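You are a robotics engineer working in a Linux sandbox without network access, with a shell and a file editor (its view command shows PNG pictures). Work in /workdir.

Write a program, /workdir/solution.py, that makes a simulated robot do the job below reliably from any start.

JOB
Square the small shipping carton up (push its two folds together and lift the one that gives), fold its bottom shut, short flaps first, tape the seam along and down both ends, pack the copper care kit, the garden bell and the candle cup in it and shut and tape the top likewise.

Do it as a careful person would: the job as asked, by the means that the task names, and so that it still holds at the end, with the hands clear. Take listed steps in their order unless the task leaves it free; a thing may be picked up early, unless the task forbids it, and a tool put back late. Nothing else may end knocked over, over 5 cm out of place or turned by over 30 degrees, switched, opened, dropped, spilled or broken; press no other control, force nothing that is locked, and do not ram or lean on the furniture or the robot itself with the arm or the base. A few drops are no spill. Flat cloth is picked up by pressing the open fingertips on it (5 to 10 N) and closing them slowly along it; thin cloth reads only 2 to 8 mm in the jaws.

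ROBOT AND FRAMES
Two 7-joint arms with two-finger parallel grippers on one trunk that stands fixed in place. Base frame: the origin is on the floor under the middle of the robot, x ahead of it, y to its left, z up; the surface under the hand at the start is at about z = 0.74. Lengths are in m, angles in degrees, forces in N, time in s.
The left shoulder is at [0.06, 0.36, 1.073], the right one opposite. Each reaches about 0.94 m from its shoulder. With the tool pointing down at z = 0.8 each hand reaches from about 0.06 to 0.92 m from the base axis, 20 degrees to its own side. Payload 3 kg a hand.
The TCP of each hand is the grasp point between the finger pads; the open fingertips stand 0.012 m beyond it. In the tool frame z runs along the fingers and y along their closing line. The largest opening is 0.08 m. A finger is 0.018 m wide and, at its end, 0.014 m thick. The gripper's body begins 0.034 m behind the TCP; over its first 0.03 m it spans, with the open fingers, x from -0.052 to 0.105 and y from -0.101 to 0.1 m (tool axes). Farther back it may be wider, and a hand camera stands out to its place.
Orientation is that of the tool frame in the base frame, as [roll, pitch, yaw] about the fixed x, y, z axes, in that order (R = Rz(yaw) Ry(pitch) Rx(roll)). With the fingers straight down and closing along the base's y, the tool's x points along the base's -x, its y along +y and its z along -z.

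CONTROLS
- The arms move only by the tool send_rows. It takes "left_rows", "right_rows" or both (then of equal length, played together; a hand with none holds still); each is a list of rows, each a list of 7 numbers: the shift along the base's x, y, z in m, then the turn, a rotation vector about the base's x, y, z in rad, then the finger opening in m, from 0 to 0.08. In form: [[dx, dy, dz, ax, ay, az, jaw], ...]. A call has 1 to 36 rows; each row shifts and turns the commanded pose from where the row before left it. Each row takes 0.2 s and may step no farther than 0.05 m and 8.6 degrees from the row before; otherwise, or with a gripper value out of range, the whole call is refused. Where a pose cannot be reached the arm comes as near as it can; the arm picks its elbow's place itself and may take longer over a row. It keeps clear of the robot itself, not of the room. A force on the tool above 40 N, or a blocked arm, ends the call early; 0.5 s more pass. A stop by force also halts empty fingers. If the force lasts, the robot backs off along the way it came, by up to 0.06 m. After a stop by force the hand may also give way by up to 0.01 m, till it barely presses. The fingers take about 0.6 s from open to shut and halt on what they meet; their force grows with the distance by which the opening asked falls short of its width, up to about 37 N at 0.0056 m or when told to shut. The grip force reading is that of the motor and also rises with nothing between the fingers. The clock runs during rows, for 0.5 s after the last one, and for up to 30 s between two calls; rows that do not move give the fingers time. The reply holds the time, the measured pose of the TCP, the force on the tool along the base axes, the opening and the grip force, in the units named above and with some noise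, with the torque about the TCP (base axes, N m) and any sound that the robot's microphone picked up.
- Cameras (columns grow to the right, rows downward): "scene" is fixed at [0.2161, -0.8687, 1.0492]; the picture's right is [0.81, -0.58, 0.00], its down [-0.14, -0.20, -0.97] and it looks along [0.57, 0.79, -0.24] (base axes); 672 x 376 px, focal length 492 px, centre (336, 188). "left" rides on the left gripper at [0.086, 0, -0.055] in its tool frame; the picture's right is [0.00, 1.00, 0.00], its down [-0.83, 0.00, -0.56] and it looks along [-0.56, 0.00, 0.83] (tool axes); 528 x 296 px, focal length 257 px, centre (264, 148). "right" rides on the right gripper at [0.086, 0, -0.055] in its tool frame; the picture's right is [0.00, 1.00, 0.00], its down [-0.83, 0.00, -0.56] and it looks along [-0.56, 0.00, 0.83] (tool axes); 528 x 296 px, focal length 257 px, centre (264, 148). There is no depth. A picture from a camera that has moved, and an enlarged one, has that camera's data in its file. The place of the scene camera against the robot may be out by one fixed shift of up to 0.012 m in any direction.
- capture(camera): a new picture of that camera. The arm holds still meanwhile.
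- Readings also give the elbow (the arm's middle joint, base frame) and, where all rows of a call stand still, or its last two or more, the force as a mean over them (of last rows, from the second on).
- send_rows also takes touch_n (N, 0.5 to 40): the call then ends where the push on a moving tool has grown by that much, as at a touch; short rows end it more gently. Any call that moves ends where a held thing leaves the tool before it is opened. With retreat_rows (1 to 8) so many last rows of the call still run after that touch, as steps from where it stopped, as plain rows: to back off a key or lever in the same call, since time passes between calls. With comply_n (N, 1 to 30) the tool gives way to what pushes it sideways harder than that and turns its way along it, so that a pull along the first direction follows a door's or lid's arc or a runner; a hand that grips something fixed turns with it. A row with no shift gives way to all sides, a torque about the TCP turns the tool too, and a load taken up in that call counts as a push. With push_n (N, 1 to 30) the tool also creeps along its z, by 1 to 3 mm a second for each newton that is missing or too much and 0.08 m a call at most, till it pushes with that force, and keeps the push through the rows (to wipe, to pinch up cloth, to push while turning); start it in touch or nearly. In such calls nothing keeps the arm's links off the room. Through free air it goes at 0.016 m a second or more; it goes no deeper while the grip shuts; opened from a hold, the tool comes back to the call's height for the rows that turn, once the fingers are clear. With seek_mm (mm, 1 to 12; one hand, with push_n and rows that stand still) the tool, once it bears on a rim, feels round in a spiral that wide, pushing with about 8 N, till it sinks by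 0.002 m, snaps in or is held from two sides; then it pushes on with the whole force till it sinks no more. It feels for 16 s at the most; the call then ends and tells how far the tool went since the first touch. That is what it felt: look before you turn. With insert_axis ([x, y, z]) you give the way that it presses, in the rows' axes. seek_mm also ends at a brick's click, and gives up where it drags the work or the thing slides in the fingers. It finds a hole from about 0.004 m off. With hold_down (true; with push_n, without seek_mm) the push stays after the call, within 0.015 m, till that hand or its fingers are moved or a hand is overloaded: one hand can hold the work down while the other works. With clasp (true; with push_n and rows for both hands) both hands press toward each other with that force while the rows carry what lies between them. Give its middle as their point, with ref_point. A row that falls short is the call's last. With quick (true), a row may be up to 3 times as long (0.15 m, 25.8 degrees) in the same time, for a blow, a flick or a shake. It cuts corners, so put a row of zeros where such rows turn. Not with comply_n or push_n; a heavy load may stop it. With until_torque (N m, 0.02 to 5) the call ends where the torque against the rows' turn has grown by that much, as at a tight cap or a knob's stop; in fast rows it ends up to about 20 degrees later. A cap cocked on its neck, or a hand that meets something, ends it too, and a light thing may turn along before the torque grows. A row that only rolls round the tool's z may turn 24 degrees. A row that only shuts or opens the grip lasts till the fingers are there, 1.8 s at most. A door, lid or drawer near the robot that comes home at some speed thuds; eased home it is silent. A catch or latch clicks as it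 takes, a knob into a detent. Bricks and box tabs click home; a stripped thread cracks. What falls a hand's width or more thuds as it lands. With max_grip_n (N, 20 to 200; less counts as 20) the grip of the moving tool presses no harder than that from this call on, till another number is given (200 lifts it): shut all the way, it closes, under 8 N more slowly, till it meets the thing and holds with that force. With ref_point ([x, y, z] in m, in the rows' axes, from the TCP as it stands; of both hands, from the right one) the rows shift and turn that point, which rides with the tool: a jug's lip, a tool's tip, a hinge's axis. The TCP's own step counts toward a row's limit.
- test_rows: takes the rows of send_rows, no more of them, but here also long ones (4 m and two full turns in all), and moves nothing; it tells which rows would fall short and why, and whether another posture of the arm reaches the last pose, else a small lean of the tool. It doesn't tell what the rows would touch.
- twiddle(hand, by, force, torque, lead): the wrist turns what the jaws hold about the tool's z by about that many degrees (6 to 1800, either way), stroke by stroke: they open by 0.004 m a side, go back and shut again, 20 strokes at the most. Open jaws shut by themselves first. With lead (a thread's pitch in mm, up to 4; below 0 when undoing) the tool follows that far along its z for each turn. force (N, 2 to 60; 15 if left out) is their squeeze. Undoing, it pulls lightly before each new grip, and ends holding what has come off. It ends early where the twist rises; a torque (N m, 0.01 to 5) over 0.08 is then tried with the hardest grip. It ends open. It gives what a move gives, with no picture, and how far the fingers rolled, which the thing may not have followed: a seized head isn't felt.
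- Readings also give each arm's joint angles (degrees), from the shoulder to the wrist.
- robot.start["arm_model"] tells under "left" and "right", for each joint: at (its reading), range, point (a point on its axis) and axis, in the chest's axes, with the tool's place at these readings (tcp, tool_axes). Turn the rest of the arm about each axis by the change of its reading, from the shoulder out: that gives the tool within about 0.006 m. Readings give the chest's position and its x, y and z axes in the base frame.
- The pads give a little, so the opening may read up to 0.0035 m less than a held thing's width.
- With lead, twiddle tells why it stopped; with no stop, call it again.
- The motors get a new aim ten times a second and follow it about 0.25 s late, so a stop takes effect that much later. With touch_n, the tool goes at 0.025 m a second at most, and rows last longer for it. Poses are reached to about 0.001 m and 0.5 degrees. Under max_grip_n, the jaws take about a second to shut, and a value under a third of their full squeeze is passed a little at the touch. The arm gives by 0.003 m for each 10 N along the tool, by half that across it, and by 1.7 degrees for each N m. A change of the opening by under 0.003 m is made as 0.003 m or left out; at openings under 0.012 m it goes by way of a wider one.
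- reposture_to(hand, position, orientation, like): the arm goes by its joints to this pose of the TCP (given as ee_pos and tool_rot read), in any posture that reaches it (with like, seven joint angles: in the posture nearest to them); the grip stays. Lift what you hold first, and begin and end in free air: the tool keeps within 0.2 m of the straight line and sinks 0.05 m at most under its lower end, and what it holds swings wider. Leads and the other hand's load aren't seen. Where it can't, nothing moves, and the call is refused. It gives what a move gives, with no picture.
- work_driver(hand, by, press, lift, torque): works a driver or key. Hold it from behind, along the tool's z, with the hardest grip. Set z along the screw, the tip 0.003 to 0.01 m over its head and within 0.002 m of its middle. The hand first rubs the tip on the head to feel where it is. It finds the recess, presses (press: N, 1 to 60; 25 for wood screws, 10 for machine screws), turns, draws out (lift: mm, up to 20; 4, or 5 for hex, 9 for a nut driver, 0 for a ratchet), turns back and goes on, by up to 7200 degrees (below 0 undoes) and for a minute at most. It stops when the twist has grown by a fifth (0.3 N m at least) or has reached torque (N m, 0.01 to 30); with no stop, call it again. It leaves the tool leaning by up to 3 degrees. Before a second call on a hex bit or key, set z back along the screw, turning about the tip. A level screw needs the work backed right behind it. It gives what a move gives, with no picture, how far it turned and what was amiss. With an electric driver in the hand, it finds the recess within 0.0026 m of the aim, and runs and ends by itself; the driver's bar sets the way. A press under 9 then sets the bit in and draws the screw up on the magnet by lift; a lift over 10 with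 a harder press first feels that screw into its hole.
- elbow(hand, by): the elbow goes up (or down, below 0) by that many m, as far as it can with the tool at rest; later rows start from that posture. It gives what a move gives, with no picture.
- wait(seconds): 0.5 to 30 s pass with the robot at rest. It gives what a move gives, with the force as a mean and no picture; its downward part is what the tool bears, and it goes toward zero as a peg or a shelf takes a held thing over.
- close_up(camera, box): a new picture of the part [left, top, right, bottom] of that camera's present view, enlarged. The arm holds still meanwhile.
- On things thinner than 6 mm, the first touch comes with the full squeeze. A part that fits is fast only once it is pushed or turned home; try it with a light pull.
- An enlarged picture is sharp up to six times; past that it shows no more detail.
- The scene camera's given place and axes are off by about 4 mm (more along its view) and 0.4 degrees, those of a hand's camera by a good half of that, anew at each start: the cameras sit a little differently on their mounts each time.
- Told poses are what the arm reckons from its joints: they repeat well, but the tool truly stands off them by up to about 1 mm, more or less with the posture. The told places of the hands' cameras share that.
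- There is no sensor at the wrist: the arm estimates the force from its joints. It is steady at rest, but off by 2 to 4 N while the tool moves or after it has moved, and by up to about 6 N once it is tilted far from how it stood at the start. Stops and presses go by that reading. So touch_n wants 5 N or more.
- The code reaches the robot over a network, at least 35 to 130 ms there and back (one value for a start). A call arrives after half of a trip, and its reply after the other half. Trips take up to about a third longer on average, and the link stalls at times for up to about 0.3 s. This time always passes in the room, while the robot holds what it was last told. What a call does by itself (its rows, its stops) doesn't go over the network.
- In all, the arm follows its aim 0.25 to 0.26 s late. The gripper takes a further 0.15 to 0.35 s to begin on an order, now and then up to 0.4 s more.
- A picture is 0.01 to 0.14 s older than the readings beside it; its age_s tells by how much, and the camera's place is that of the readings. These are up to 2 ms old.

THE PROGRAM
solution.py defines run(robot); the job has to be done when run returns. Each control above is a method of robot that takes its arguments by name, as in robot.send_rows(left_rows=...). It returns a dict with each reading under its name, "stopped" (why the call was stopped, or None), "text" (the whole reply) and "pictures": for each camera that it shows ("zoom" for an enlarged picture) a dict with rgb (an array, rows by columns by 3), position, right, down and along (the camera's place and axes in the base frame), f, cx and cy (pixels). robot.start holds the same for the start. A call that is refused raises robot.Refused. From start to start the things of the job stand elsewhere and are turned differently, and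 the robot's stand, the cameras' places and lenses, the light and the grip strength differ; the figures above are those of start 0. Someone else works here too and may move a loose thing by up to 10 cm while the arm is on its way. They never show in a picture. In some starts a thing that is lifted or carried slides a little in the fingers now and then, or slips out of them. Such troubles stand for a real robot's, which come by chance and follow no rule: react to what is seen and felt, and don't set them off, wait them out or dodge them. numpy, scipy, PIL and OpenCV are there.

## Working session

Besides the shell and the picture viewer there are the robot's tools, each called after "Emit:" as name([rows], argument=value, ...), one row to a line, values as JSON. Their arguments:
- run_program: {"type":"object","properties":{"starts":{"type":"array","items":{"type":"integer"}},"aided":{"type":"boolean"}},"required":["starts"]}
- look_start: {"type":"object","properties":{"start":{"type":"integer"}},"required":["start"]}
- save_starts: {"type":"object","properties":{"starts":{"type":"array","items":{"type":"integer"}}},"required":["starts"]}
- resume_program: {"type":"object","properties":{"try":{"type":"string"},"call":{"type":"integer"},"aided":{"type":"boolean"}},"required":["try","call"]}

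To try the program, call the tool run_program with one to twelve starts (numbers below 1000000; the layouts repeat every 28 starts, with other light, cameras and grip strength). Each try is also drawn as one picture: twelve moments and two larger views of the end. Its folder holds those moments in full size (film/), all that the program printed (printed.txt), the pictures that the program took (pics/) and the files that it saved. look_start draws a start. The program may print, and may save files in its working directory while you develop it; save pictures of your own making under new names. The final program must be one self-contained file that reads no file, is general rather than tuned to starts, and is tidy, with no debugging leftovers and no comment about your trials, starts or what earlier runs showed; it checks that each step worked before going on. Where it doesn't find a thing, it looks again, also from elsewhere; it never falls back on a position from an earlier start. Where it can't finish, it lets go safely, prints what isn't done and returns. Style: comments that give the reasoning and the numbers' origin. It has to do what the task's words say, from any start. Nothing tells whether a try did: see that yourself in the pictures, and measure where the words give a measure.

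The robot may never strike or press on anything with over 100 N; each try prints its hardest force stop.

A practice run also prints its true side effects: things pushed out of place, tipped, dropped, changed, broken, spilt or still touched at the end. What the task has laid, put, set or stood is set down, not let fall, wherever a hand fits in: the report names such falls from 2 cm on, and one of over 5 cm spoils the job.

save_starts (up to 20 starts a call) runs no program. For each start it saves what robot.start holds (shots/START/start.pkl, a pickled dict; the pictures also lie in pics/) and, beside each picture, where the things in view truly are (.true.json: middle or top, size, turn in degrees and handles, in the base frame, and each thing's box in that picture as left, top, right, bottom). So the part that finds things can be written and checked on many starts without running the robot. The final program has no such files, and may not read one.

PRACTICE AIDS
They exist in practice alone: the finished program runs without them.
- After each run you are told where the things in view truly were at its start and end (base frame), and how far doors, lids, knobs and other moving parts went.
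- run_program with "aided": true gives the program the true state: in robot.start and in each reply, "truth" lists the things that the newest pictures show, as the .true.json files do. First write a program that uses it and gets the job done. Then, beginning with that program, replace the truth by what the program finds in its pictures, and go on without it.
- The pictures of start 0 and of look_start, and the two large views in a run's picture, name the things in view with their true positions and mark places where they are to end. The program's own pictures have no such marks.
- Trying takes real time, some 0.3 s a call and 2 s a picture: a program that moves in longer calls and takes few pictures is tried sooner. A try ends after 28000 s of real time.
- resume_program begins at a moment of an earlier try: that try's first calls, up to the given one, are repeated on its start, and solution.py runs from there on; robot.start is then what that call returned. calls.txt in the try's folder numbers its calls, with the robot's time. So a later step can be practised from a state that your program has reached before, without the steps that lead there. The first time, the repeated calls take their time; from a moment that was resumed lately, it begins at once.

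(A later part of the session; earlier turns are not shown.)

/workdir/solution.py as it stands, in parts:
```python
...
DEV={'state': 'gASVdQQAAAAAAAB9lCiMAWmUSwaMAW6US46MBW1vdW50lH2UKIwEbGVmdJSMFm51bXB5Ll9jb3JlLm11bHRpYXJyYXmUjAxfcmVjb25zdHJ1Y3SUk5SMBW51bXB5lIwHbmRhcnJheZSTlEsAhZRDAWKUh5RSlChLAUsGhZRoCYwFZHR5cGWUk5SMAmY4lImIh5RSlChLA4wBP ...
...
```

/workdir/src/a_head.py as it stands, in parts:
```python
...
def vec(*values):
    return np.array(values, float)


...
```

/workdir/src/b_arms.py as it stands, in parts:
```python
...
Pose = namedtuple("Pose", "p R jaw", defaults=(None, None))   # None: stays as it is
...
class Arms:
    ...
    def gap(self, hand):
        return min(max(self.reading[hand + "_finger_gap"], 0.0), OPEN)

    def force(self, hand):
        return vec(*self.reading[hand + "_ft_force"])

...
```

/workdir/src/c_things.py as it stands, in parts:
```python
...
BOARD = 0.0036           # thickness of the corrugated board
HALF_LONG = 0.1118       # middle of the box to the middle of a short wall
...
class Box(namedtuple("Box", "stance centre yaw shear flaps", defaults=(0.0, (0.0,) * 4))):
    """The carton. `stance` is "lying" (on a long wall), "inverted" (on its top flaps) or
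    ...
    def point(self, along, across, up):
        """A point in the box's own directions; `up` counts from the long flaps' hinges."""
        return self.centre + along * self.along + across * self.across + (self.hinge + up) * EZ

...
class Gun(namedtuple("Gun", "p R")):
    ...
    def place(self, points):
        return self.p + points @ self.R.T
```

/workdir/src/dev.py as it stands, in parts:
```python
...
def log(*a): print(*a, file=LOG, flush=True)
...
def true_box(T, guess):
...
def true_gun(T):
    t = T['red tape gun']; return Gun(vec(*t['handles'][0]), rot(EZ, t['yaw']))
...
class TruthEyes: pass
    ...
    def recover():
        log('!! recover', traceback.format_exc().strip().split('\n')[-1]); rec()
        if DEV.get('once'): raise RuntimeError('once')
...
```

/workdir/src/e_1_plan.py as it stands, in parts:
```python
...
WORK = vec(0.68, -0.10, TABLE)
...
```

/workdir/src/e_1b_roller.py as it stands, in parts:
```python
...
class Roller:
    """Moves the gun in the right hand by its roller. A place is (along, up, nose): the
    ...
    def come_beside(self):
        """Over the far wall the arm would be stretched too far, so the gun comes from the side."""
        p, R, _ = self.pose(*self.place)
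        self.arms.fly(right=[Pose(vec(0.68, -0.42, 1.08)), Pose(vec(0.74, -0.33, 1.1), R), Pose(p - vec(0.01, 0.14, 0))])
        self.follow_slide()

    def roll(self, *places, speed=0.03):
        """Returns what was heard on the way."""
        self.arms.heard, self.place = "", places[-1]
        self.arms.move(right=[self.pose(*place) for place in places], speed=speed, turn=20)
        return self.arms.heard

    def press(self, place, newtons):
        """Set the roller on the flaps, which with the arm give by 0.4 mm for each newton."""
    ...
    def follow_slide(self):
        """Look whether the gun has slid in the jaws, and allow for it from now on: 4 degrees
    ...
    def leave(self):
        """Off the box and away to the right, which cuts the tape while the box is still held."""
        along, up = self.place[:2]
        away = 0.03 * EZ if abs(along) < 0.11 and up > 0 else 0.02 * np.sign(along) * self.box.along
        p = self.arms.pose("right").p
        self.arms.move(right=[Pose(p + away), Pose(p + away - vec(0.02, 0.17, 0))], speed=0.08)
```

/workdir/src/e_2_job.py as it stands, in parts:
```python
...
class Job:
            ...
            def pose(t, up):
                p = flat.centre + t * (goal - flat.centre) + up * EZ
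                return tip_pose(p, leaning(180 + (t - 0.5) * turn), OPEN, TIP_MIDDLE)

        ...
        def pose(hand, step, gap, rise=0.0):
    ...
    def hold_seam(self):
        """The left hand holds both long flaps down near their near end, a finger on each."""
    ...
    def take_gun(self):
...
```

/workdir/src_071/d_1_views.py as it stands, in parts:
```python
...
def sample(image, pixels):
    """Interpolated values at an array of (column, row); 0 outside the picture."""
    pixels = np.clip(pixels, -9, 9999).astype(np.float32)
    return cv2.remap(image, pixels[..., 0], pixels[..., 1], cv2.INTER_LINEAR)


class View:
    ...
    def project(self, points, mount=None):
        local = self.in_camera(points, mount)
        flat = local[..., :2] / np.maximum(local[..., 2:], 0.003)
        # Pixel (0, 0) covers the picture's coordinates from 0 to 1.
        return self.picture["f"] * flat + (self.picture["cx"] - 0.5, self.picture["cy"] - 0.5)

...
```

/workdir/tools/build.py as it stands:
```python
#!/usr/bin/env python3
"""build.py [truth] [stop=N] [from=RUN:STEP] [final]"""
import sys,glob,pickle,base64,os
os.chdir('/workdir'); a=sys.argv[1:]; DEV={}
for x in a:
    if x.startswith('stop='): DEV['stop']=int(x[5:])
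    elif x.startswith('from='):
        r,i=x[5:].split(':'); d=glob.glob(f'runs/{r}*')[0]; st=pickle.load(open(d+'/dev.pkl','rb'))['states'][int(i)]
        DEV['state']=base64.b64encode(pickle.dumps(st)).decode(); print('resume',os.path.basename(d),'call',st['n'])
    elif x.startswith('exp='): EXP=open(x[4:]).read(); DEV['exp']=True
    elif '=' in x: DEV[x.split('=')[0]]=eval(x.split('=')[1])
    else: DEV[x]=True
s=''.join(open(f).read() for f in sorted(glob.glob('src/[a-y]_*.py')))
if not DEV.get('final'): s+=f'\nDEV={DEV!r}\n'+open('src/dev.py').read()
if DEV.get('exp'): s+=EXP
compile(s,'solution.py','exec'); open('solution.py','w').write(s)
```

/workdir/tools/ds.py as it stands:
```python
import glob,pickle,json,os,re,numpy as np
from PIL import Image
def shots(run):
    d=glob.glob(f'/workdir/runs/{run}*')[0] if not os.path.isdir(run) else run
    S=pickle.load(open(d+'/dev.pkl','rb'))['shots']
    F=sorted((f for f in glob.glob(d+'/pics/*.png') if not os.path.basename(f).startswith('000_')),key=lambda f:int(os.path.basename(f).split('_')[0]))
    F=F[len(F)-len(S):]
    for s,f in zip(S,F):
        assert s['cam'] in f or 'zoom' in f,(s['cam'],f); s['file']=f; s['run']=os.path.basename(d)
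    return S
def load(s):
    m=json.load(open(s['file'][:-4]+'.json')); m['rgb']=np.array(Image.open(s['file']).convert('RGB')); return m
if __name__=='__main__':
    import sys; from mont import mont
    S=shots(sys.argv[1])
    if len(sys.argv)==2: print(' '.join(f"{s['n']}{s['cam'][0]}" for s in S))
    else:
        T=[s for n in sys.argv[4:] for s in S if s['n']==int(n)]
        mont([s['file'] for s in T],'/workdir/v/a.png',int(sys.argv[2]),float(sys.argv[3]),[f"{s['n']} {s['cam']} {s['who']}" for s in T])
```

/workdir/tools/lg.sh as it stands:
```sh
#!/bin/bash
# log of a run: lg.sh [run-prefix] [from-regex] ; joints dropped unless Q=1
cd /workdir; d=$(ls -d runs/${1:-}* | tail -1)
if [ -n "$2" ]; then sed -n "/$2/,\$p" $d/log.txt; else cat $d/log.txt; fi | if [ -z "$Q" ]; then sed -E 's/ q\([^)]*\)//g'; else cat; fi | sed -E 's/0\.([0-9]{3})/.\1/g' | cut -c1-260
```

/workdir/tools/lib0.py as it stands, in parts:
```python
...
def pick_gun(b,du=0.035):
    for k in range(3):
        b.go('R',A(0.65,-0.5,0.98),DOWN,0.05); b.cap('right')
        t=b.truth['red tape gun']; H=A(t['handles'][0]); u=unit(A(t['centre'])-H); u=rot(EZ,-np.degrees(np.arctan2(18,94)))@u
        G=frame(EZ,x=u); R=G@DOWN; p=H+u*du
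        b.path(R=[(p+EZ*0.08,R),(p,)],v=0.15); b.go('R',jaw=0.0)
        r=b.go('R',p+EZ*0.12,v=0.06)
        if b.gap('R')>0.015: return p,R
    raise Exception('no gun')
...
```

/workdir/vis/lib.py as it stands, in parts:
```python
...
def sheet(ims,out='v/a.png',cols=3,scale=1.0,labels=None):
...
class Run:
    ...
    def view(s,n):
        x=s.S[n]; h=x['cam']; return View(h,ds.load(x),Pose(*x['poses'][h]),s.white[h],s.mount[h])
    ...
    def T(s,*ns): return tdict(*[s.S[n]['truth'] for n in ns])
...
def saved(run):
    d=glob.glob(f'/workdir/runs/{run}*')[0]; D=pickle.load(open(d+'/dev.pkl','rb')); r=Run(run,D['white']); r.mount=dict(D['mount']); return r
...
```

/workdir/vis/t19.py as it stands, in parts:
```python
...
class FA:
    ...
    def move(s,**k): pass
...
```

```bash
cd /workdir; cat src/b_arms.py; sed -n 85,140p src/c_things.py
```

```text
# ---------------------------------------------------------------------------------------
# Arms
# ---------------------------------------------------------------------------------------
Pose = namedtuple("Pose", "p R jaw", defaults=(None, None))   # None: stays as it is
HANDS = ("left", "right")
SIDE = {"left": 1, "right": -1}
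SHOULDER = {hand: vec(0.06, 0.36 * SIDE[hand], 1.073) for hand in HANDS}
OPEN = 0.08
CAMERA_AT = vec(0.086, 0, -0.055)          # hand camera, tool frame
CAMERA_ALONG = unit(vec(-0.56, 0, 0.83))
# Fingers are 18 mm wide and end 12 mm beyond the TCP, so these are the two edges of their
# ends. A tool that leans touches with one of them.
TIP_CAMERA_SIDE = vec(0.009, 0, 0.012)
TIP_FAR_SIDE = vec(-0.009, 0, 0.012)
TIP_MIDDLE = vec(0, 0, 0.012)
# The last joint spans 328 degrees. As a twist about the vertical from DOWN, the middle of
# that span is here; a hand must not be turned through the side opposite to it.
TWIST_MIDDLE = {"left": -60.0, "right": 60.0}


def tip_pose(point, R, jaw=None, tip=TIP_CAMERA_SIDE):
    """The pose that puts an edge of the fingertips at `point`."""
    return Pose(point - R @ tip, R, jaw)


def view_pose(target, turn, slant, distance):
    """The pose from which the hand camera sees `target` in the middle of its picture,
    `slant` off the vertical, looking toward the azimuth `turn`."""
    R = rot(EZ, turn) @ rot(EY, 34.0 - slant) @ DOWN      # the camera is mounted at 34 degrees
    return Pose(target - R @ (CAMERA_ALONG * distance + CAMERA_AT), R, OPEN)


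def swing_twist(hand, R):
    """Split a tool orientation into its lean (a rotation vector) and its twist."""
    axis = np.cross(-EZ, R[:, 2])
    size = np.linalg.norm(axis)
    swing = axis / max(size, 1e-9) * np.arctan2(size, -R[2, 2])
    twist = azimuth((matrix(swing).T @ R @ DOWN.T)[:, 0])
    return swing, TWIST_MIDDLE[hand] + wrap(twist - TWIST_MIDDLE[hand])


class Arms:
    """Turns absolute poses into the robot's relative rows, and failures into Trouble."""

    def __init__(self, robot):
        self.robot = robot
        self.reading = robot.start
        self.heard = ""
        self.aim = {}
        for hand in HANDS:
            self.aim[hand] = self.pose(hand)

    def pose(self, hand):
        angles = self.reading[hand + "_tool_rot"]
        return Pose(vec(*self.reading[hand + "_ee_pos"]),
                    Rotation.from_euler("xyz", angles, degrees=True).as_matrix(),
                    self.gap(hand))

    def gap(self, hand):
        return min(max(self.reading[hand + "_finger_gap"], 0.0), OPEN)

    def force(self, hand):
        return vec(*self.reading[hand + "_ft_force"])

    def _aim_from_reading(self, hands):
        for hand in hands:
            self.aim[hand] = self.pose(hand)._replace(jaw=self.aim[hand].jaw)

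    def _filled(self, pose, before):
        return Pose(*(old if new is None else new for new, old in zip(pose, before)))

    def move(self, speed=0.2, turn=35.0, touch=None, **ways):
        """Move in straight lines through `left=` and/or `right=`, each a Pose or a list
        of them (lists of equal length are played together). Speeds are in m/s and deg/s.
        With `touch` (N) the move ends at a contact; returns whether it did."""
        ways = {h: [way] if isinstance(way, Pose) else way for h, way in ways.items()}
        rows = {hand: [] for hand in ways}
        now = {hand: self.aim[hand] for hand in ways}
        for poses in zip(*ways.values()):
            goal = {h: self._filled(pose, now[h]) for h, pose in zip(ways, poses)}
            step = {h: np.r_[goal[h].p - now[h].p, rotvec(goal[h].R @ now[h].R.T)] for h in ways}
            # A row lasts 0.2 s and may go 0.05 m and 8.6 degrees.
            count = max(max(np.linalg.norm(s[:3]) / min(0.2 * speed, 0.049),
                            np.degrees(np.linalg.norm(s[3:])) / min(0.2 * turn, 8.4))
                        for s in step.values())
            count = max(1, int(np.ceil(count - 1e-6)))
            for hand in ways:
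                rows[hand] += [[*map(float, step[hand] / count), float(goal[hand].jaw)]] * count
            now = goal
        options = {} if touch is None else {"touch_n": touch}
        for first in range(0, len(next(iter(rows.values()))), 36):
            part = {hand: rows[hand][first:first + 36] for hand in ways}
            try:
                reply = self.robot.send_rows(**{h + "_rows": part[h] for h in ways}, **options)
            except self.robot.Refused as refusal:
                raise Trouble(f"a move was refused ({refusal})")
            self.reading = reply
            self.heard += "".join(line for line in reply["text"].splitlines() if "heard" in line)
            for hand in ways:
                p, R, jaw = self.aim[hand]
                for row in part[hand]:
                    p, R, jaw = p + row[:3], matrix(row[3:6]) @ R, row[6]
                self.aim[hand] = Pose(p, R, jaw)
            if reply["stopped"] or "out of reach" in reply["text"]:
                self._aim_from_reading(ways)
                reason = reply["stopped"] or "a pose was out of reach"
                if touch is not None and "as was asked" in reason:
                    return True
                raise Trouble(reason)
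        return False

    def _legs(self, ways):
        """Cut free-air moves into legs along which lean and twist change evenly and
        apart, so that the wrist takes the way round that its last joint allows."""
        ways = {h: [way] if isinstance(way, Pose) else way for h, way in ways.items()}
        legs = {hand: [] for hand in ways}
        now = {hand: self.aim[hand] for hand in ways}
        for poses in zip(*ways.values()):
            goal = {h: self._filled(pose, now[h]) for h, pose in zip(ways, poses)}
            ends = {h: (*swing_twist(h, now[h].R), *swing_twist(h, goal[h].R)) for h in ways}
            count = 1 + int(max(abs(e[3] - e[1]) for e in ends.values()) / 33)
            for hand, (swing0, twist0, swing1, twist1) in ends.items():
                for t in np.arange(1, count + 1) / count:
                    lean = matrix(swing0 + t * (swing1 - swing0))
                    R = lean @ rot(EZ, twist0 + t * (twist1 - twist0)) @ DOWN
                    p = now[hand].p + t * (goal[hand].p - now[hand].p)
                    legs[hand].append(Pose(p, R, goal[hand].jaw))
            now = goal
        return legs

    def fly(self, speed=0.24, **ways):
        """Like move, but through free air. On arrival the aim is set to the measured
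        pose, which clears any offset that earlier stops have left."""
        # Two rows at rest let the arm catch up with its aim before it is read.
        legs = {hand: way + way[-1:] * 2 for hand, way in self._legs(ways).items()}
        self.move(speed=speed, turn=42, **legs)
        self._aim_from_reading(ways)

    def can_fly(self, hand, way):
        rows, now = [], self.aim[hand]
        for pose in self._legs({hand: way})[hand]:
            rows.append([*map(float, np.r_[pose.p - now.p, rotvec(pose.R @ now.R.T)]), OPEN])
            now = pose
        try:
            return "every row is in reach" in self.robot.test_rows(**{hand + "_rows": rows})["text"]
        except self.robot.Refused:
            return False

    def shifted(self, hand, by, jaw=None):
        return Pose(self.aim[hand].p + by, None, jaw)

    def grip(self, hand, jaw):
        """Open or shut the fingers and return their opening once they have come to rest."""
        self.move(**{hand: [Pose(None, None, jaw)] * 3})
        return self.gap(hand)

    def wait(self, seconds):
        self.reading = self.robot.wait(seconds=seconds)

    def take_posture(self, hand, joints):
        """The elbow drifts with every move. Bring it back, the hand staying where it is."""
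        if np.abs(vec(*self.reading[hand + "_joint angles"]) - joints).max() > 8:
            try:
                self.reading = self.robot.reposture_to(
                    hand=hand, position=self.reading[hand + "_ee_pos"],
                    orientation=self.reading[hand + "_tool_rot"], like=list(joints))
            except self.robot.Refused:
                self.raise_elbow(hand)
            self._aim_from_reading([hand])

    def raise_elbow(self, hand):
        self.reading = self.robot.elbow(hand=hand, by=0.3)

    "kit": [block((-0.045, -0.0247, 0), (0.045, 0.0247, 0.033))],
    "bell": [rings((0, 0.0263), (0.002, 0.0263), (0.011, 0.0225)),
             rings((0.011, 0.0225), (0.024, 0.0205), (0.032, 0.016), (0.038, 0.0107), (0.041, 0.003))],
    "cup": [rings((0, 0.0225), (0.038, 0.0233))]}


class Good(namedtuple("Good", "name centre yaw tipped", defaults=(0.0, False))):
    """A thing to be packed; `centre` is the point of the table under its middle. Tipped,
    the kit lies on a long side and the round ones lie with their axis along `yaw`."""

    @property
    def tilt(self):
        return rot(EX if self.name == "kit" else EY, 90 * self.tipped)

    @property
    def size(self):
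        return np.abs(self.tilt @ SIZE[self.name])

    @property
    def round(self):
        return self.name != "kit" and not self.tipped

    def shape(self):
        R = rot(EZ, self.yaw) @ self.tilt
        return [self.centre + self.size[2] / 2 * EZ + (part - SIZE[self.name][2] / 2 * EZ) @ R.T
                for part in GOOD_SHAPE[self.name]]


GUN_HEIGHT = 0.029                      # of the gun's origin, as it lies
ROLL_AT, ROLL_RADIUS = vec(0.1295, 0.027, 0), 0.053
ROLLER_AT = vec(0.2368, -0.0324, 0)     # the pressure roller, 12 mm in radius
HANDLE = np.vstack([block((-0.058, -y, -z), (0.0685, y, z)) for y, z in ((0.0105, 0.0135), (0.006, 0.018))])
ROLL = ROLL_AT + rings((-0.0235, ROLL_RADIUS), (0.027, ROLL_RADIUS))
HUB = ROLL_AT + rings((0.0257, 0.037))

# The gun is held by the very front of its handle: what the roller presses with is limited
# by the leverage that prises the jaws open. The camera is over the handle's rear, which
# keeps the last joint in its range from one end wall to the other. In the gun's frame:
GUN_GRIP = Pose(vec(0.062, 0, 0), leaning(180, -10))


def slid_grip(slide):
    """GUN_GRIP after the gun has slid in the jaws by (x, z, turn about y)."""
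    back = rot(EY, -slide[2])
    return Pose(GUN_GRIP.p - back @ vec(slide[0], 0, slide[1]), back @ GUN_GRIP.R)


class Gun(namedtuple("Gun", "p R")):
    """The tape gun's frame: origin in the middle of the handle, x toward the nose, z along
    the axis of the roll (up as it lies on the table)."""

    def place(self, points):
        return self.p + points @ self.R.T
```

```bash
cd /workdir; cat > vis/t21.py <<'EOF'
exec(open('/workdir/vis/lib.py').read())
r=saved('077'); ims=[]
for n in (153,155):
    v=r.view(n); g=true_gun(r.T(153,155))
    for z in (0.0,0.025):
        xs=np.arange(-0.07,0.29,0.0005); ys=np.arange(0.09,-0.07,-0.0005)
        P=np.array([[ (x,y,z) for x in xs] for y in ys]); im=sample(v.picture['rgb'],v.project(g.place(P))).copy()
        for x in np.arange(-0.05,0.29,0.05): cv2.line(im,(int((x+0.07)*2000),0),(int((x+0.07)*2000),8),(0,255,255))
        for y in (-0.0444,0): cv2.line(im,(0,int((0.09-y)*2000)),(719,int((0.09-y)*2000)),(0,255,255))
        cv2.circle(im,(int((0.2368+0.07)*2000),int((0.09+0.0324)*2000)),24,(0,255,0))
        ims.append(im)
sheet(ims,cols=2)
EOF
python3 vis/t21.py; ls ex; for d in runs/069* runs/070* runs/071*; do echo -n "$(basename $d): "; grep -oE "g2[12]\.[0-9]/[0-9]+" $d/log.txt | head -1 | tr '\n' ' '; grep -E " tape:" $d/log.txt | grep -oE "heard: .*" | sed 's/heard: //; s/rip/r/g; s/snap/S/g; s/, //g' | tr '\n' ' '; echo; done
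```

```text
e1.py
e10.py
e11.py
e12.py
e13.py
e14.py
e15.py
e16.py
e17.py
e18.py
e19.py
e2.py
e20.py
e21.py
e22.py
e23.py
e24.py
e25.py
e26.py
e27.py
e28.py
e29.py
e3.py
e30.py
e31.py
e32.py
e33.py
e34.py
e4.py
e5.py
e6.py
e7.py
e8.py
e9.py
t1.py
t2.py
t3.py
t4.py
t5.py
tp.py
069_start0: r r r rrr rrr r r S r r r rr rrrr r r S 
069_start17: r r r rr rrr r r S r r r rr rrrr r r S 
069_start5: r r r rr rrr r r S r r r rr rrrr r r S 
069_start9: r r r rrr rrr r r S r r r rr rrrr r r S 
070_start1: r r r rrr rrr r r S r r r rr rrrr r r S 
070_start10: r r r rr rrr r r S r r r rr rrrr r r S 
070_start11: r r r rrr rrr r r S r r r rr rrrr r r S 
070_start12: r r r rr rrr r r S r r r rr rrrr r r S 
070_start14: r r r rr rrr r r S r r r rr rrrr r rSr S 
070_start15: 
070_start2: r r r rr rrr r r S r r r rr rrrr r rSr S 
070_start3: r r r rrr rrr r r S r r r rr rrrr r r S 
070_start4: r r r rrr rrr r r S r r r rr rrrr r r S 
070_start6: 
070_start7: 
070_start8: r r r rr r rrr r r S r r r rr rrrr r r S 
071_start15: r r r rrr rrr r r S r rr rrrr r r S 
071_start16: 
071_start18: r r r rrr rrr r r S r r r rr rrrr r r S 
071_start19: r r r rrr rrr r r S r r r rr rrrr r r S 
071_start20: r r r rrr rrr r r S r r r rr rrrr r r S 
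071_start21: r r r rrr rrr r r S r r r rr rrrr r r S 
071_start23: r r r rrr rrr r r S r r r rr rrrr r r S 
071_start24: 
071_start26: 
071_start27: 
071_start6: r r r rr rrr r r S r r r rr rrrr r r S 
071_start7: r r r rr rrr r r S r S r r r rr rrrr r r S 
```

View /workdir/v/a.png

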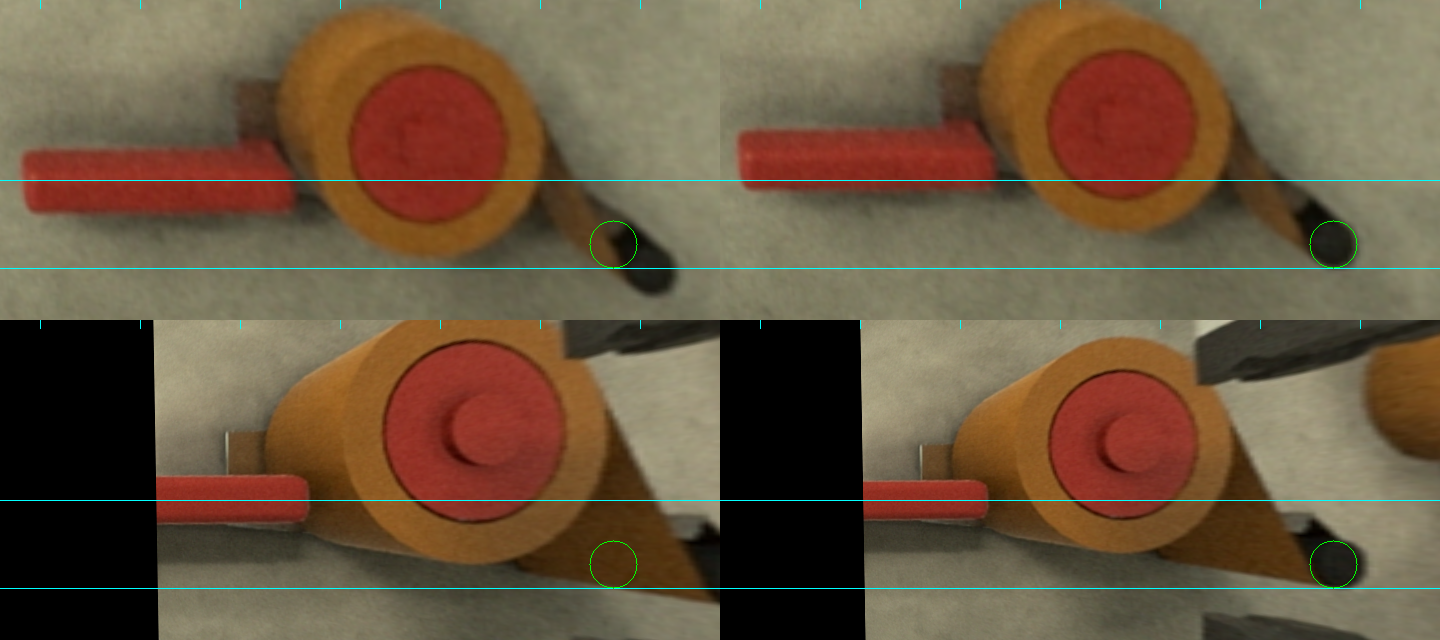

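```bash
cd /workdir; for r in 070_start14 070_start2 070_start3; do echo $r; tools/lg.sh $r "== 15" | grep -E " tape:|find_slide" | tail -8 | cut -c1-170; done; echo; tools/lg.sh 071_start7 "== 6" | grep -E " tape:|find_slide" | head -24 | tail -9 | cut -c1-170; cat ex/t5.py
```

```text
070_start14
361 [642] tape:1649<seal:1536 R p(.605 -.099 1.042) F(2 -0 3) g22.0 heard: rip, rip, rip, rip
362 [649] tape:1651<seal:1536 R p(.425 -.099 .975) F(1 1 -4) g22.0 
363 [653] tape:1651<seal:1536 R p(.380 -.099 .898) F(0 2 -7) g22.0 
364 [655] tape:1652<seal:1536 R p(.390 -.099 .898) F(-7 1 -3) g22.9 heard: rip
365 [656] tape:1653<seal:1536 R p(.391 -.099 .868) F(-7 -0 -3) g23.2 heard: rip, snap, rip
366 [662] tape:1655<seal:1536 R p(.481 -.098 1.106) F(-1 0 -5) g22.0 heard: snap
367 [664] tape:1656<seal:1536 L p(.699 .010 .920) F(-0 2 -3) g60.1 
   > find_slide (-0.3 -0.4 0.8) met 0.60
070_start2
367 [660] tape:1649<seal:1536 R p(.605 -.098 1.042) F(5 1 5) g22.0 heard: rip, rip, rip, rip
368 [668] tape:1651<seal:1536 R p(.424 -.097 .974) F(3 -1 -5) g22.1 
369 [672] tape:1651<seal:1536 R p(.378 -.097 .898) F(3 -0 -5) g22.1 
370 [674] tape:1652<seal:1536 R p(.389 -.097 .897) F(-4 -0 -5) g22.9 heard: rip
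371 [675] tape:1653<seal:1536 R p(.391 -.097 .867) F(-5 0 -3) g23.3 heard: rip, snap, rip
372 [681] tape:1655<seal:1536 R p(.479 -.097 1.105) F(2 -0 -5) g22.0 heard: snap
373 [682] tape:1656<seal:1536 L p(.697 .012 .920) F(-0 -2 -1) g59.7 
   > find_slide (3.7 -1.3 -0.9) met 0.73
070_start3
351 [643] tape:1649<seal:1536 R p(.604 -.101 1.042) F(1 -2 4) g22.0 heard: rip, rip, rip, rip
352 [650] tape:1651<seal:1536 R p(.424 -.104 .974) F(-0 -2 -5) g22.0 
353 [654] tape:1651<seal:1536 R p(.379 -.104 .897) F(-1 -3 -6) g22.0 
354 [656] tape:1652<seal:1536 R p(.387 -.104 .896) F(-14 -3 -4) g22.0 heard: rip
355 [658] tape:1653<seal:1536 R p(.388 -.104 .866) F(-14 -4 -4) g22.0 heard: rip
356 [663] tape:1655<seal:1536 R p(.480 -.103 1.104) F(-2 -3 -6) g22.0 heard: snap
357 [665] tape:1656<seal:1536 L p(.697 .012 .920) F(0 0 -0) g59.8 
   > find_slide (2.7 -0.7 -0.2) met 0.82

150 [283] tape:1673<seal:1560 R p(.383 -.100 .971) F(-1 0 -8) g21.9 
151 [285] tape:1674<seal:1560 R p(.393 -.100 .970) F(-10 0 -7) g22.6 heard: rip
152 [286] tape:1675<seal:1560 R p(.395 -.100 .940) F(-8 1 -5) g23.0 heard: rip
153 [292] tape:1677<seal:1560 R p(.484 -.100 1.177) F(-1 0 -8) g21.9 heard: snap
154 [293] tape:1678<seal:1560 L p(.702 .010 .994) F(1 -1 -2) g59.8 
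   > find_slide (3.6 -0.6 -0.6) met 0.85
   > find_slide (1.9 -1.3 0.4) met 0.98
330 [588] tape:1645<seal:1560 R p(.835 -.238 .980) F(-2 -2 -6) g21.9 
   > find_slide (0.4 -1.0 3.5) met 0.64
def experiment(job, spy):
    a = job.arms
    job.hold_seam(); job.take_gun(); box = job.box; grip = GUN_GRIP
    def roller(along, up, nose=0.0, tilt=0.0, across=0.0):
        forward = sin(nose) * box.along - cos(nose) * EZ
        R = np.column_stack([forward, np.cross(-box.across, forward), -box.across]) @ rot(EY, tilt)
        return Pose(box.point(along, across, BOARD + up) + R @ (grip.p - ROLLER_AT), R @ grip.R)
    beside = roller(0.134, -0.051)
    a.fly(right=[Pose(vec(0.68, -0.42, 1.08)), Pose(vec(0.74, -0.33, 1.1), beside.R), Pose(beside.p - 0.14 * EY - 0.01 * EX)])
    grip = job.grip_on_gun(); log(sbox(box))
    for tilt, across in DEV['tw']:
        a.heard = ''
        try:
            a.move(right=roller(0.134, -0.051, 0, tilt, across/1000), speed=0.1, turn=20)
            a.move(right=roller(0.112, -0.051, -5, tilt, across/1000), speed=0.02, turn=20)
        except Trouble as e: log('T', e); continue
        log('tilt', tilt, across, a.heard)
        if 'rip' in a.heard: break
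        a.move(right=roller(0.134, -0.051, 0, tilt, across/1000), speed=0.1, turn=20)
```

```bash
cd /workdir; cat > vis/t22.py <<'EOF'
exec(open('/workdir/vis/lib.py').read())
ims=[];lab=[]
for run in sys.argv[1:]:
  r=saved(run)
  for n,s in r.S.items():
    if not (s['who'].startswith('seal') or 'is_sealed' in s['who']): continue
    v=r.view(n); T=r.T(n)
    if 'c' not in T: T=r.T(*[k for k in r.S if n-8<k<=n])
    b=true_box(T,Box('inverted' if int(s['step'].split()[0])<10 else 'upright',WORK,0.0))
    end=1 if (v.position-b.centre)@b.along>0 else -1
    if abs((v.position-b.centre)@b.along)<0.14 or abs((v.position-b.centre)@b.across)>0.08: continue
    ac=np.arange(-0.05,0.0501,0.0006); up=np.arange(0.01,-0.08,-0.0006)
    P=np.array([[b.point(end*(HALF_LONG+BOARD/2),a,u) for a in ac] for u in up]); px=v.project(P)
    rgb=sample(v.rgb,px); im=np.uint8(np.clip(rgb/rgb[60:].mean()*110,0,255))
    for u in range(0,-80,-10): cv2.line(im,(0,int((10-u)/0.6)),(12 if u%50 else 30,int((10-u)/0.6)),(0,255,255))
    ims.append(im); lab.append(f'{run[:3]}_{run[9:]} {n} {"far" if end>0 else "near"}')
sheet(ims,cols=8,labels=lab)
EOF
python3 vis/t22.py 070_start14 070_start2 070_start3 071_start7 070_start8 071_start15 069_start0 070_start12
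```

```text
(no output)
```

View /workdir/v/a.png

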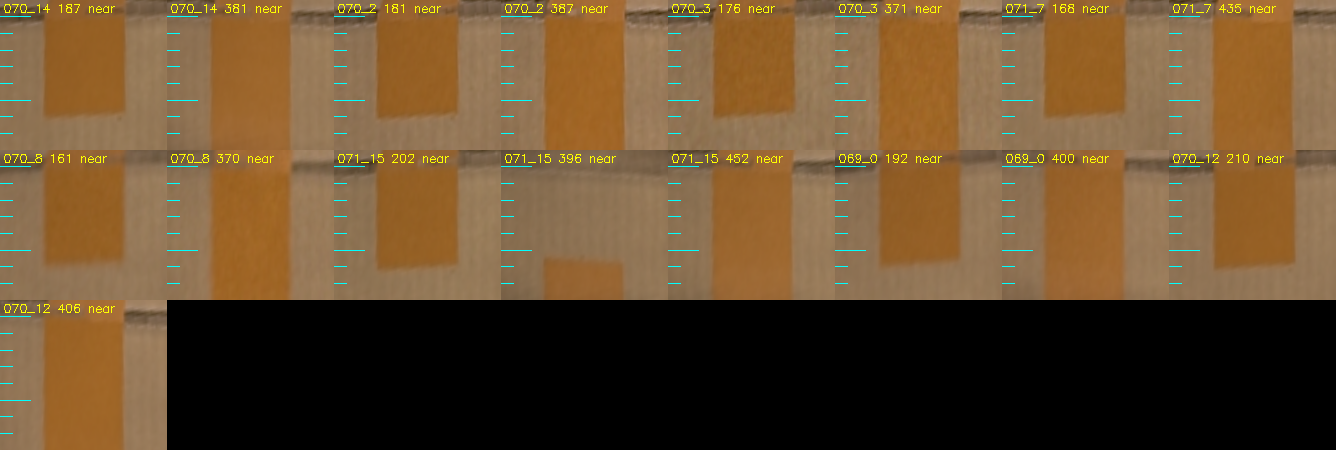

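```bash
cd /workdir; cat > ex/t6.py <<'EOF'
def experiment(job, spy):
    a = job.arms
    job.hold_seam(); job.take_gun()
    r = Roller(a, job.eyes, job.box); r.come_beside()
    short = lambda s: ''.join(w[0].replace('s','S') for w in s.replace('heard:',' ').replace(',',' ').split()) or '-'
    for name in DEV['seq']:
        n0, d1, n1, v1, d2, n2, v2 = DEV['var'][name]
        out = []
        def go(*p, **k):
            out.append(short(r.roll(*p, **k))); return a.reading['right_torque'][1], a.force('right')[0], a.gap('right')*1000
        try:
            t0 = go((0.134, -0.051, n0), speed=0.1)
            if r.follow_slide(): t0 = go((0.134, -0.051, n0))
            t1 = go((d1, -0.051, n1), speed=v1)
            t2 = go((d2, -0.004, n2), speed=v2)
            go((0.108, 0.006, n2), (0.108, 0.016, n2/2))
            go((0.102, 0.015))
            a.heard=''; r.press((0.1, 0.006), 9); out.append(short(a.heard))
            go((0.1, 0.07), (0.15, 0.07), (0.14, -0.03, n0), speed=0.08)
            log('VAR', name, ' '.join(out), 'dT %.2f %.2f dF %.1f %.1f gap %.1f %.1f' % (t0[0]-t1[0], t0[0]-t2[0], t1[1]-t0[1], t2[1]-t0[1], t1[2], t2[2]))
        except Trouble as e:
            log('VAR', name, 'TROUBLE', e, out); break
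EOF
python3 tools/build.py from=077:6 exp=ex/t6.py T "seq='ABCDABCDABCDABCD'" "var=dict(A=(0,.112,-5,.02,.104,-6,.03),B=(8,.112,3,.02,.102,4,.04),C=(0,.110,-5,.04,.092,-8,.06),D=(12,.110,7,.04,.094,8,.06))"
```

```text
resume 077_start26 call 142Traceback (most recent call last):
  File "/workdir/tools/build.py", line 11, in <module>
    elif '=' in x: DEV[x.split('=')[0]]=eval(x.split('=')[1])
                                        ~~~~^^^^^^^^^^^^^^^^^
  File "<string>", line 1
    dict(A
        ^
SyntaxError: '(' was never closed
```

```bash
cd /workdir; sed -i "s/DEV\[x.split('=')\[0\]\]=eval(x.split('=')\[1\])/DEV[x.split('=')[0]]=eval(x.split('=',1)[1])/" tools/build.py
python3 tools/build.py from=077:6 exp=ex/t6.py T "seq='ABCDABCDABCDABCD'" "var=dict(A=(0,.112,-5,.02,.104,-6,.03),B=(8,.112,3,.02,.102,4,.04),C=(0,.110,-5,.04,.092,-8,.06),D=(12,.110,7,.04,.094,8,.06))"; head -3 runs/077_start26/calls.txt; ls runs/077_start26 runs/071_start26
```

```text
resume 077_start26 call 142
1 2.1 s send_rows
2 2.2 s capture
3 2.3 s capture
runs/071_start26:
calls.txt
dev.pkl
film
film.png
log.txt
pics
printed.txt
solution.py

runs/077_start26:
calls.txt
dev.pkl
film
film.png
log.txt
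pics
printed.txt
solution.py
```

Emit:
resume_program(try="071_start26", call=142, aided=true)

```text
start 26: the program ran to its end; ended at 291 s after 26 calls; force stops 0; side effects: ship carton back bottom is still touched; ship carton front bottom is still touched; ship gun is still touched; picture: runs/078_start26/film.png
truly, at the start (base frame, m): small shipping carton middle [0.722, -0.269, 0.742], turned -90.0 degrees; copper care kit middle [0.605, 0.007, 0.756], turned 9.0 degrees; small shipping carton inside top [0.672, -0.269, 0.818], turned -90.0 degrees; garden bell middle [0.713, 0.052, 0.765], turned 152.0 degrees; candle cup middle [0.714, -0.079, 0.759], turned 115.0 degrees; small shipping carton back bottom flap middle [0.627, -0.418, 0.751], turned to 0.0 degrees (shut 90.0, open 0.0); small shipping carton front bottom flap middle [0.628, -0.268, 0.742], turned to 0.0 degrees (shut 90.0, open 0.0); small shipping carton back wall middle [0.721, -0.419, 0.751], turned to 178.0 degrees (shut 90.0, open 0.0); small shipping carton left bottom flap middle [0.632, -0.233, 0.748], turned to 0.0 degrees (shut 90.0, open 0.0); small shipping carton left wall middle [0.722, -0.234, 0.748], turned to 2.0 degrees (shut 90.0, open 0.0); small shipping carton back top flap middle [0.815, -0.419, 0.751], turned to 0.0 degrees (shut 90.0, open 0.0); small shipping carton front top flap middle [0.815, -0.269, 0.742], turned to 0.0 degrees (shut 90.0, open 0.0); small shipping carton left top flap middle [0.812, -0.234, 0.748], turned to 0.0 degrees (shut 90.0, open 0.0); red tape gun middle [0.711, -0.682, 0.769], turned -7.0 degrees
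truly, at the end (base frame, m): small shipping carton middle [0.689, -0.025, 0.871], turned -180.0 degrees; copper care kit middle [0.581, 0.214, 0.756], turned 90.0 degrees; small shipping carton inside top [0.689, -0.102, 0.921], turned -180.0 degrees; garden bell middle [0.773, 0.193, 0.765], turned 152.0 degrees; candle cup middle [0.673, 0.194, 0.759], turned 114.0 degrees; small shipping carton right bottom flap middle [0.612, -0.104, 0.92], turned to 94.9 degrees (shut 90.0, open 0.0); red tape gun middle [0.864, -0.101, 1.14], turned -139.0 degrees; small shipping carton right wall middle [0.574, -0.102, 0.871], turned to 87.4 degrees (shut 90.0, open 0.0); small shipping carton back bottom flap middle [0.683, -0.141, 0.927], turned to 90.4 degrees (shut 90.0, open 0.0); small shipping carton front bottom flap middle [0.689, -0.064, 0.927], turned to 90.4 degrees (shut 90.0, open 0.0); small shipping carton back wall middle [0.683, -0.179, 0.871], turned to 92.6 degrees (shut 90.0, open 0.0); small shipping carton left bottom flap middle [0.76, -0.101, 0.92], turned to 94.6 degrees (shut 90.0, open 0.0); small shipping carton right top flap middle [0.574, -0.102, 0.781], turned to -0.0 degrees (shut 90.0, open 0.0); small shipping carton front top flap middle [0.689, -0.025, 0.778], turned to 0.1 degrees (shut 90.0, open 0.0); small shipping carton left wall middle [0.798, -0.102, 0.871], turned to 87.4 degrees (shut 90.0, open 0.0); carton leaflet middle [1.049, -0.245, 0.873], turned -105.0 degrees
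truly, parts that move: small shipping carton back bottom flap turns from 90 (shut) to 0 (open) degrees: 0 at the start, 0 to 90.4 on the way, 90.4 at the end; small shipping carton front bottom flap turns from 90 (shut) to 0 (open) degrees: 0 at the start, 0 to 90.4 on the way, 90.4 at the end; small shipping carton back wall turns from 90 (shut) to 0 (open) degrees: 178 at the start, 92.6 to 178 on the way, 92.6 at the end; small shipping carton left bottom flap turns from 90 (shut) to 0 (open) degrees: 0 at the start, 0 to 94.6 on the way, 94.6 at the end; small shipping carton left wall turns from 90 (shut) to 0 (open) degrees: 2 at the start, 2 to 87.4 on the way, 87.4 at the end; small shipping carton back top flap turns from 90 (shut) to 0 (open) degrees: 0 at the start, 0 to 1.3 on the way, 1.1 at the end; small shipping carton front top flap turns from 90 (shut) to 0 (open) degrees: 0 at the start, -0.2 to 0.6 on the way, 0.1 at the end; small shipping carton left top flap turns from 90 (shut) to 0 (open) degrees: 0 at the start, 0 to 0 on the way, -0 at the end
ok 16 calls 168
```

```bash
cd /workdir; tools/lg.sh 078 | tail -22 | cut -c1-220
```

```text
147 [260] hold_seam:1712 L p(.609 -.103 .943) F(-1 1 17) T(0.25 0.12 0.23) g58.0/0 
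   > has_moved False
150 [262] take_gun:1722 R p(.618 -.480 1.165) F(-0 0 -0) T(-0.02 0.02 0.07) g80.1/0 
   > find_gun (.6171 -.6891) -6.6 met 0.91
152 [265] take_gun:1723 R p(.679 -.697 .869) F(0 -1 0) T(-0.02 0.02 0.06) g50.1/0 
   > find_gun (.6165 -.6890) -6.8 met 0.86 err (0.6 0.2 0.0) 0.2
154 [267] take_gun:1725 R p(.678 -.696 .809) F(0 -1 -0) T(0.11 0.07 0.04) g50.1/0 
155 [269] take_gun:1726 R p(.678 -.696 .770) F(-1 -1 0) T(0.09 -0.17 0.03) g50.1/0 
156 [271] take_gun:1728 R p(.678 -.696 .769) F(0 -1 0) T(-0.06 -0.19 0.03) g22.1/20 
   > find_slide (1.8 -0.9 0.5) met 0.98 true (-0.4 -0.4 0.2)
158 [273] take_gun:1733 R p(.678 -.696 .890) F(-0 -0 -4) T(0.07 0.25 -0.14) g22.1/20 
159 [279] come_beside:1041 R p(.844 -.242 1.054) F(-1 2 -6) T(0.07 0.43 -0.44) g22.1/20 
   > find_slide (-0.4 0.1 8.2) met 0.32 true (0.5 -0.5 8.0)
161 [282]  R p(.853 -.102 1.053) F(-1 1 -5) T(-0.09 0.28 -0.29) g22.1/19 
   > find_slide (-0.3 -0.6 8.6) met 0.34 true (0.2 -0.9 8.2)
163 [282]  R p(.849 -.102 1.050) F(3 1 -5) T(-0.20 -0.19 -0.32) g22.7/20 heard: rip
164 [285]  R p(.843 -.102 1.096) F(2 1 -7) T(0.05 -0.40 -0.52) g23.5/20 
165 [286]  R p(.837 -.102 1.118) F(-1 0 -7) T(0.31 0.40 -0.34) g22.1/20 
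166 [288]  R p(.822 -.102 1.119) F(-1 2 -8) T(0.07 0.38 -0.43) g22.1/20 
167 [289] press:1054 R p(.820 -.102 1.115) F(-1 1 2) T(0.19 0.46 -0.35) g22.1/20 heard: snap, rip
168 [291]  R p(.846 -.102 1.174) F(-2 0 -7) T(0.20 0.36 -0.43) g22.1/20 right hand out of reach, approached as far as the arm can: row 7 (row 7: the arm is stretched; short by .011 m and 0.0 degrees)
VAR A TROUBLE a pose was out of reach ['-', 'r', '-', '-', '-', 'Sr']
```

```bash
cd /workdir; python3 - <<'EOF'
s=open('ex/t6.py').read()
s=s.replace("            go((0.1, 0.07), (0.15, 0.07), (0.14, -0.03, n0), speed=0.08)\n","            a.heard=''; r.leave(); out.append(short(a.heard)); p,R,_=r.pose(0.134,-0.051); a.move(right=Pose(p-vec(0.01,0.14,0),R),speed=0.1)\n")
open('ex/t6.py','w').write(s)
EOF
python3 tools/build.py from=077:6 exp=ex/t6.py T "seq='BDCABCDABCDABCDA'" "var=dict(A=(0,.112,-5,.02,.104,-6,.03),B=(8,.112,3,.02,.102,4,.04),C=(0,.110,-5,.04,.092,-8,.06),D=(12,.110,7,.04,.094,8,.06))"
```

```text
resume 077_start26 call 142
```

Emit:
resume_program(try="071_start26", call=142, aided=true)

```text
start 26: the program ran to its end; ended at 275 s after 17 calls; force stops 0; side effects: ship carton back bottom is still touched; ship carton front bottom is still touched; picture: runs/079_start26/film.png
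truly, at the start (base frame, m): small shipping carton middle [0.722, -0.269, 0.742], turned -90.0 degrees; copper care kit middle [0.605, 0.007, 0.756], turned 9.0 degrees; small shipping carton inside top [0.672, -0.269, 0.818], turned -90.0 degrees; garden bell middle [0.713, 0.052, 0.765], turned 152.0 degrees; candle cup middle [0.714, -0.079, 0.759], turned 115.0 degrees; small shipping carton back bottom flap middle [0.627, -0.418, 0.751], turned to 0.0 degrees (shut 90.0, open 0.0); small shipping carton front bottom flap middle [0.628, -0.268, 0.742], turned to 0.0 degrees (shut 90.0, open 0.0); small shipping carton back wall middle [0.721, -0.419, 0.751], turned to 178.0 degrees (shut 90.0, open 0.0); small shipping carton left bottom flap middle [0.632, -0.233, 0.748], turned to 0.0 degrees (shut 90.0, open 0.0); small shipping carton left wall middle [0.722, -0.234, 0.748], turned to 2.0 degrees (shut 90.0, open 0.0); small shipping carton back top flap middle [0.815, -0.419, 0.751], turned to 0.0 degrees (shut 90.0, open 0.0); small shipping carton front top flap middle [0.815, -0.269, 0.742], turned to 0.0 degrees (shut 90.0, open 0.0); small shipping carton left top flap middle [0.812, -0.234, 0.748], turned to 0.0 degrees (shut 90.0, open 0.0); red tape gun middle [0.711, -0.682, 0.769], turned -7.0 degrees
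truly, at the end (base frame, m): small shipping carton middle [0.689, -0.027, 0.871], turned -180.0 degrees; copper care kit middle [0.581, 0.214, 0.756], turned 90.0 degrees; small shipping carton inside top [0.689, -0.104, 0.921], turned -180.0 degrees; garden bell middle [0.773, 0.193, 0.765], turned 152.0 degrees; candle cup middle [0.673, 0.194, 0.759], turned 114.0 degrees; small shipping carton right bottom flap middle [0.612, -0.105, 0.92], turned to 94.9 degrees (shut 90.0, open 0.0); small shipping carton right wall middle [0.574, -0.104, 0.871], turned to 87.4 degrees (shut 90.0, open 0.0); small shipping carton back bottom flap middle [0.683, -0.142, 0.93], turned to 85.0 degrees (shut 90.0, open 0.0); small shipping carton front bottom flap middle [0.689, -0.065, 0.93], turned to 85.4 degrees (shut 90.0, open 0.0); small shipping carton back wall middle [0.683, -0.181, 0.871], turned to 92.6 degrees (shut 90.0, open 0.0); small shipping carton left bottom flap middle [0.76, -0.102, 0.92], turned to 94.6 degrees (shut 90.0, open 0.0); small shipping carton right top flap middle [0.574, -0.104, 0.781], turned to -0.0 degrees (shut 90.0, open 0.0); small shipping carton back top flap middle [0.683, -0.18, 0.778], turned to 1.2 degrees (shut 90.0, open 0.0); small shipping carton front top flap middle [0.689, -0.027, 0.778], turned to -0.0 degrees (shut 90.0, open 0.0); small shipping carton left wall middle [0.798, -0.104, 0.871], turned to 87.4 degrees (shut 90.0, open 0.0); small shipping carton left top flap middle [0.798, -0.104, 0.782], turned to -0.0 degrees (shut 90.0, open 0.0)
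truly, parts that move: small shipping carton back bottom flap turns from 90 (shut) to 0 (open) degrees: 0 at the start, 0 to 90.3 on the way, 85 at the end; small shipping carton front bottom flap turns from 90 (shut) to 0 (open) degrees: 0 at the start, 0 to 90.4 on the way, 85.4 at the end; small shipping carton back wall turns from 90 (shut) to 0 (open) degrees: 178 at the start, 92.6 to 178 on the way, 92.6 at the end; small shipping carton left bottom flap turns from 90 (shut) to 0 (open) degrees: 0 at the start, 0 to 94.6 on the way, 94.6 at the end; small shipping carton left wall turns from 90 (shut) to 0 (open) degrees: 2 at the start, 2 to 87.4 on the way, 87.4 at the end; small shipping carton back top flap turns from 90 (shut) to 0 (open) degrees: 0 at the start, 0 to 1.2 on the way, 1.2 at the end; small shipping carton front top flap turns from 90 (shut) to 0 (open) degrees: 0 at the start, 0 to 0.6 on the way, -0 at the end; small shipping carton left top flap turns from 90 (shut) to 0 (open) degrees: 0 at the start, 0 to 0 on the way, -0 at the end
FAILED  call 159 Trouble('stopped in row 6 (right hand): the held thing left the tool; the commanded pose is now the measured one')
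```

```bash
cd /workdir; tools/lg.sh 079 | grep VAR
```

```text
(no output)
```

```bash
cd /workdir; tools/lg.sh 079 | tail -22 | cut -c1-220 | head -8; python3 - <<'EOF'
s=open('ex/t6.py').read()
s=s.replace("""    job.hold_seam(); job.take_gun()
    r = Roller(a, job.eyes, job.box); r.come_beside()
""","""    for k in range(3):
        try:
            job.hold_seam(); job.take_gun()
            r = Roller(a, job.eyes, job.box); r.come_beside(); break
        except Trouble: job.recover()
""")
open('ex/t6.py','w').write(s)
EOF
python3 tools/build.py from=077:6 exp=ex/t6.py T "seq='BDCABCDABCDABCDA'" "var=dict(A=(0,.112,-5,.02,.104,-6,.03),B=(8,.112,3,.02,.102,4,.04),C=(0,.110,-5,.04,.092,-8,.06),D=(12,.110,7,.04,.094,8,.06))"
```

```text
155 [269] take_gun:1726 R p(.678 -.696 .769) F(-1 -1 0) T(0.05 -0.22 0.10) g50.1/0 
156 [270] take_gun:1728 R p(.678 -.696 .770) F(0 -1 1) T(-0.03 -0.18 0.15) g22.1/20 
   > find_slide (1.2 -0.9 0.4) met 0.98 true (0.4 -0.7 0.3)
158 [273] take_gun:1733 R p(.678 -.696 .888) F(-0 -0 -4) T(0.03 0.26 -0.08) g22.1/20 
159 [275] come_beside:1041 R p(.679 -.476 1.042) F(-0 0 0) T(0.08 0.20 0.09) g0.0/15 heard: thud | stopped in row 6 (right hand): the held thing left the tool; the commanded pose is now the measured one
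Traceback (most recent call last):
  File "solution.py", line 1942, in run
    spy.n = DEV.get('n', spy.n); i = -1; experiment(job, spy)
resume 077_start26 call 142
```

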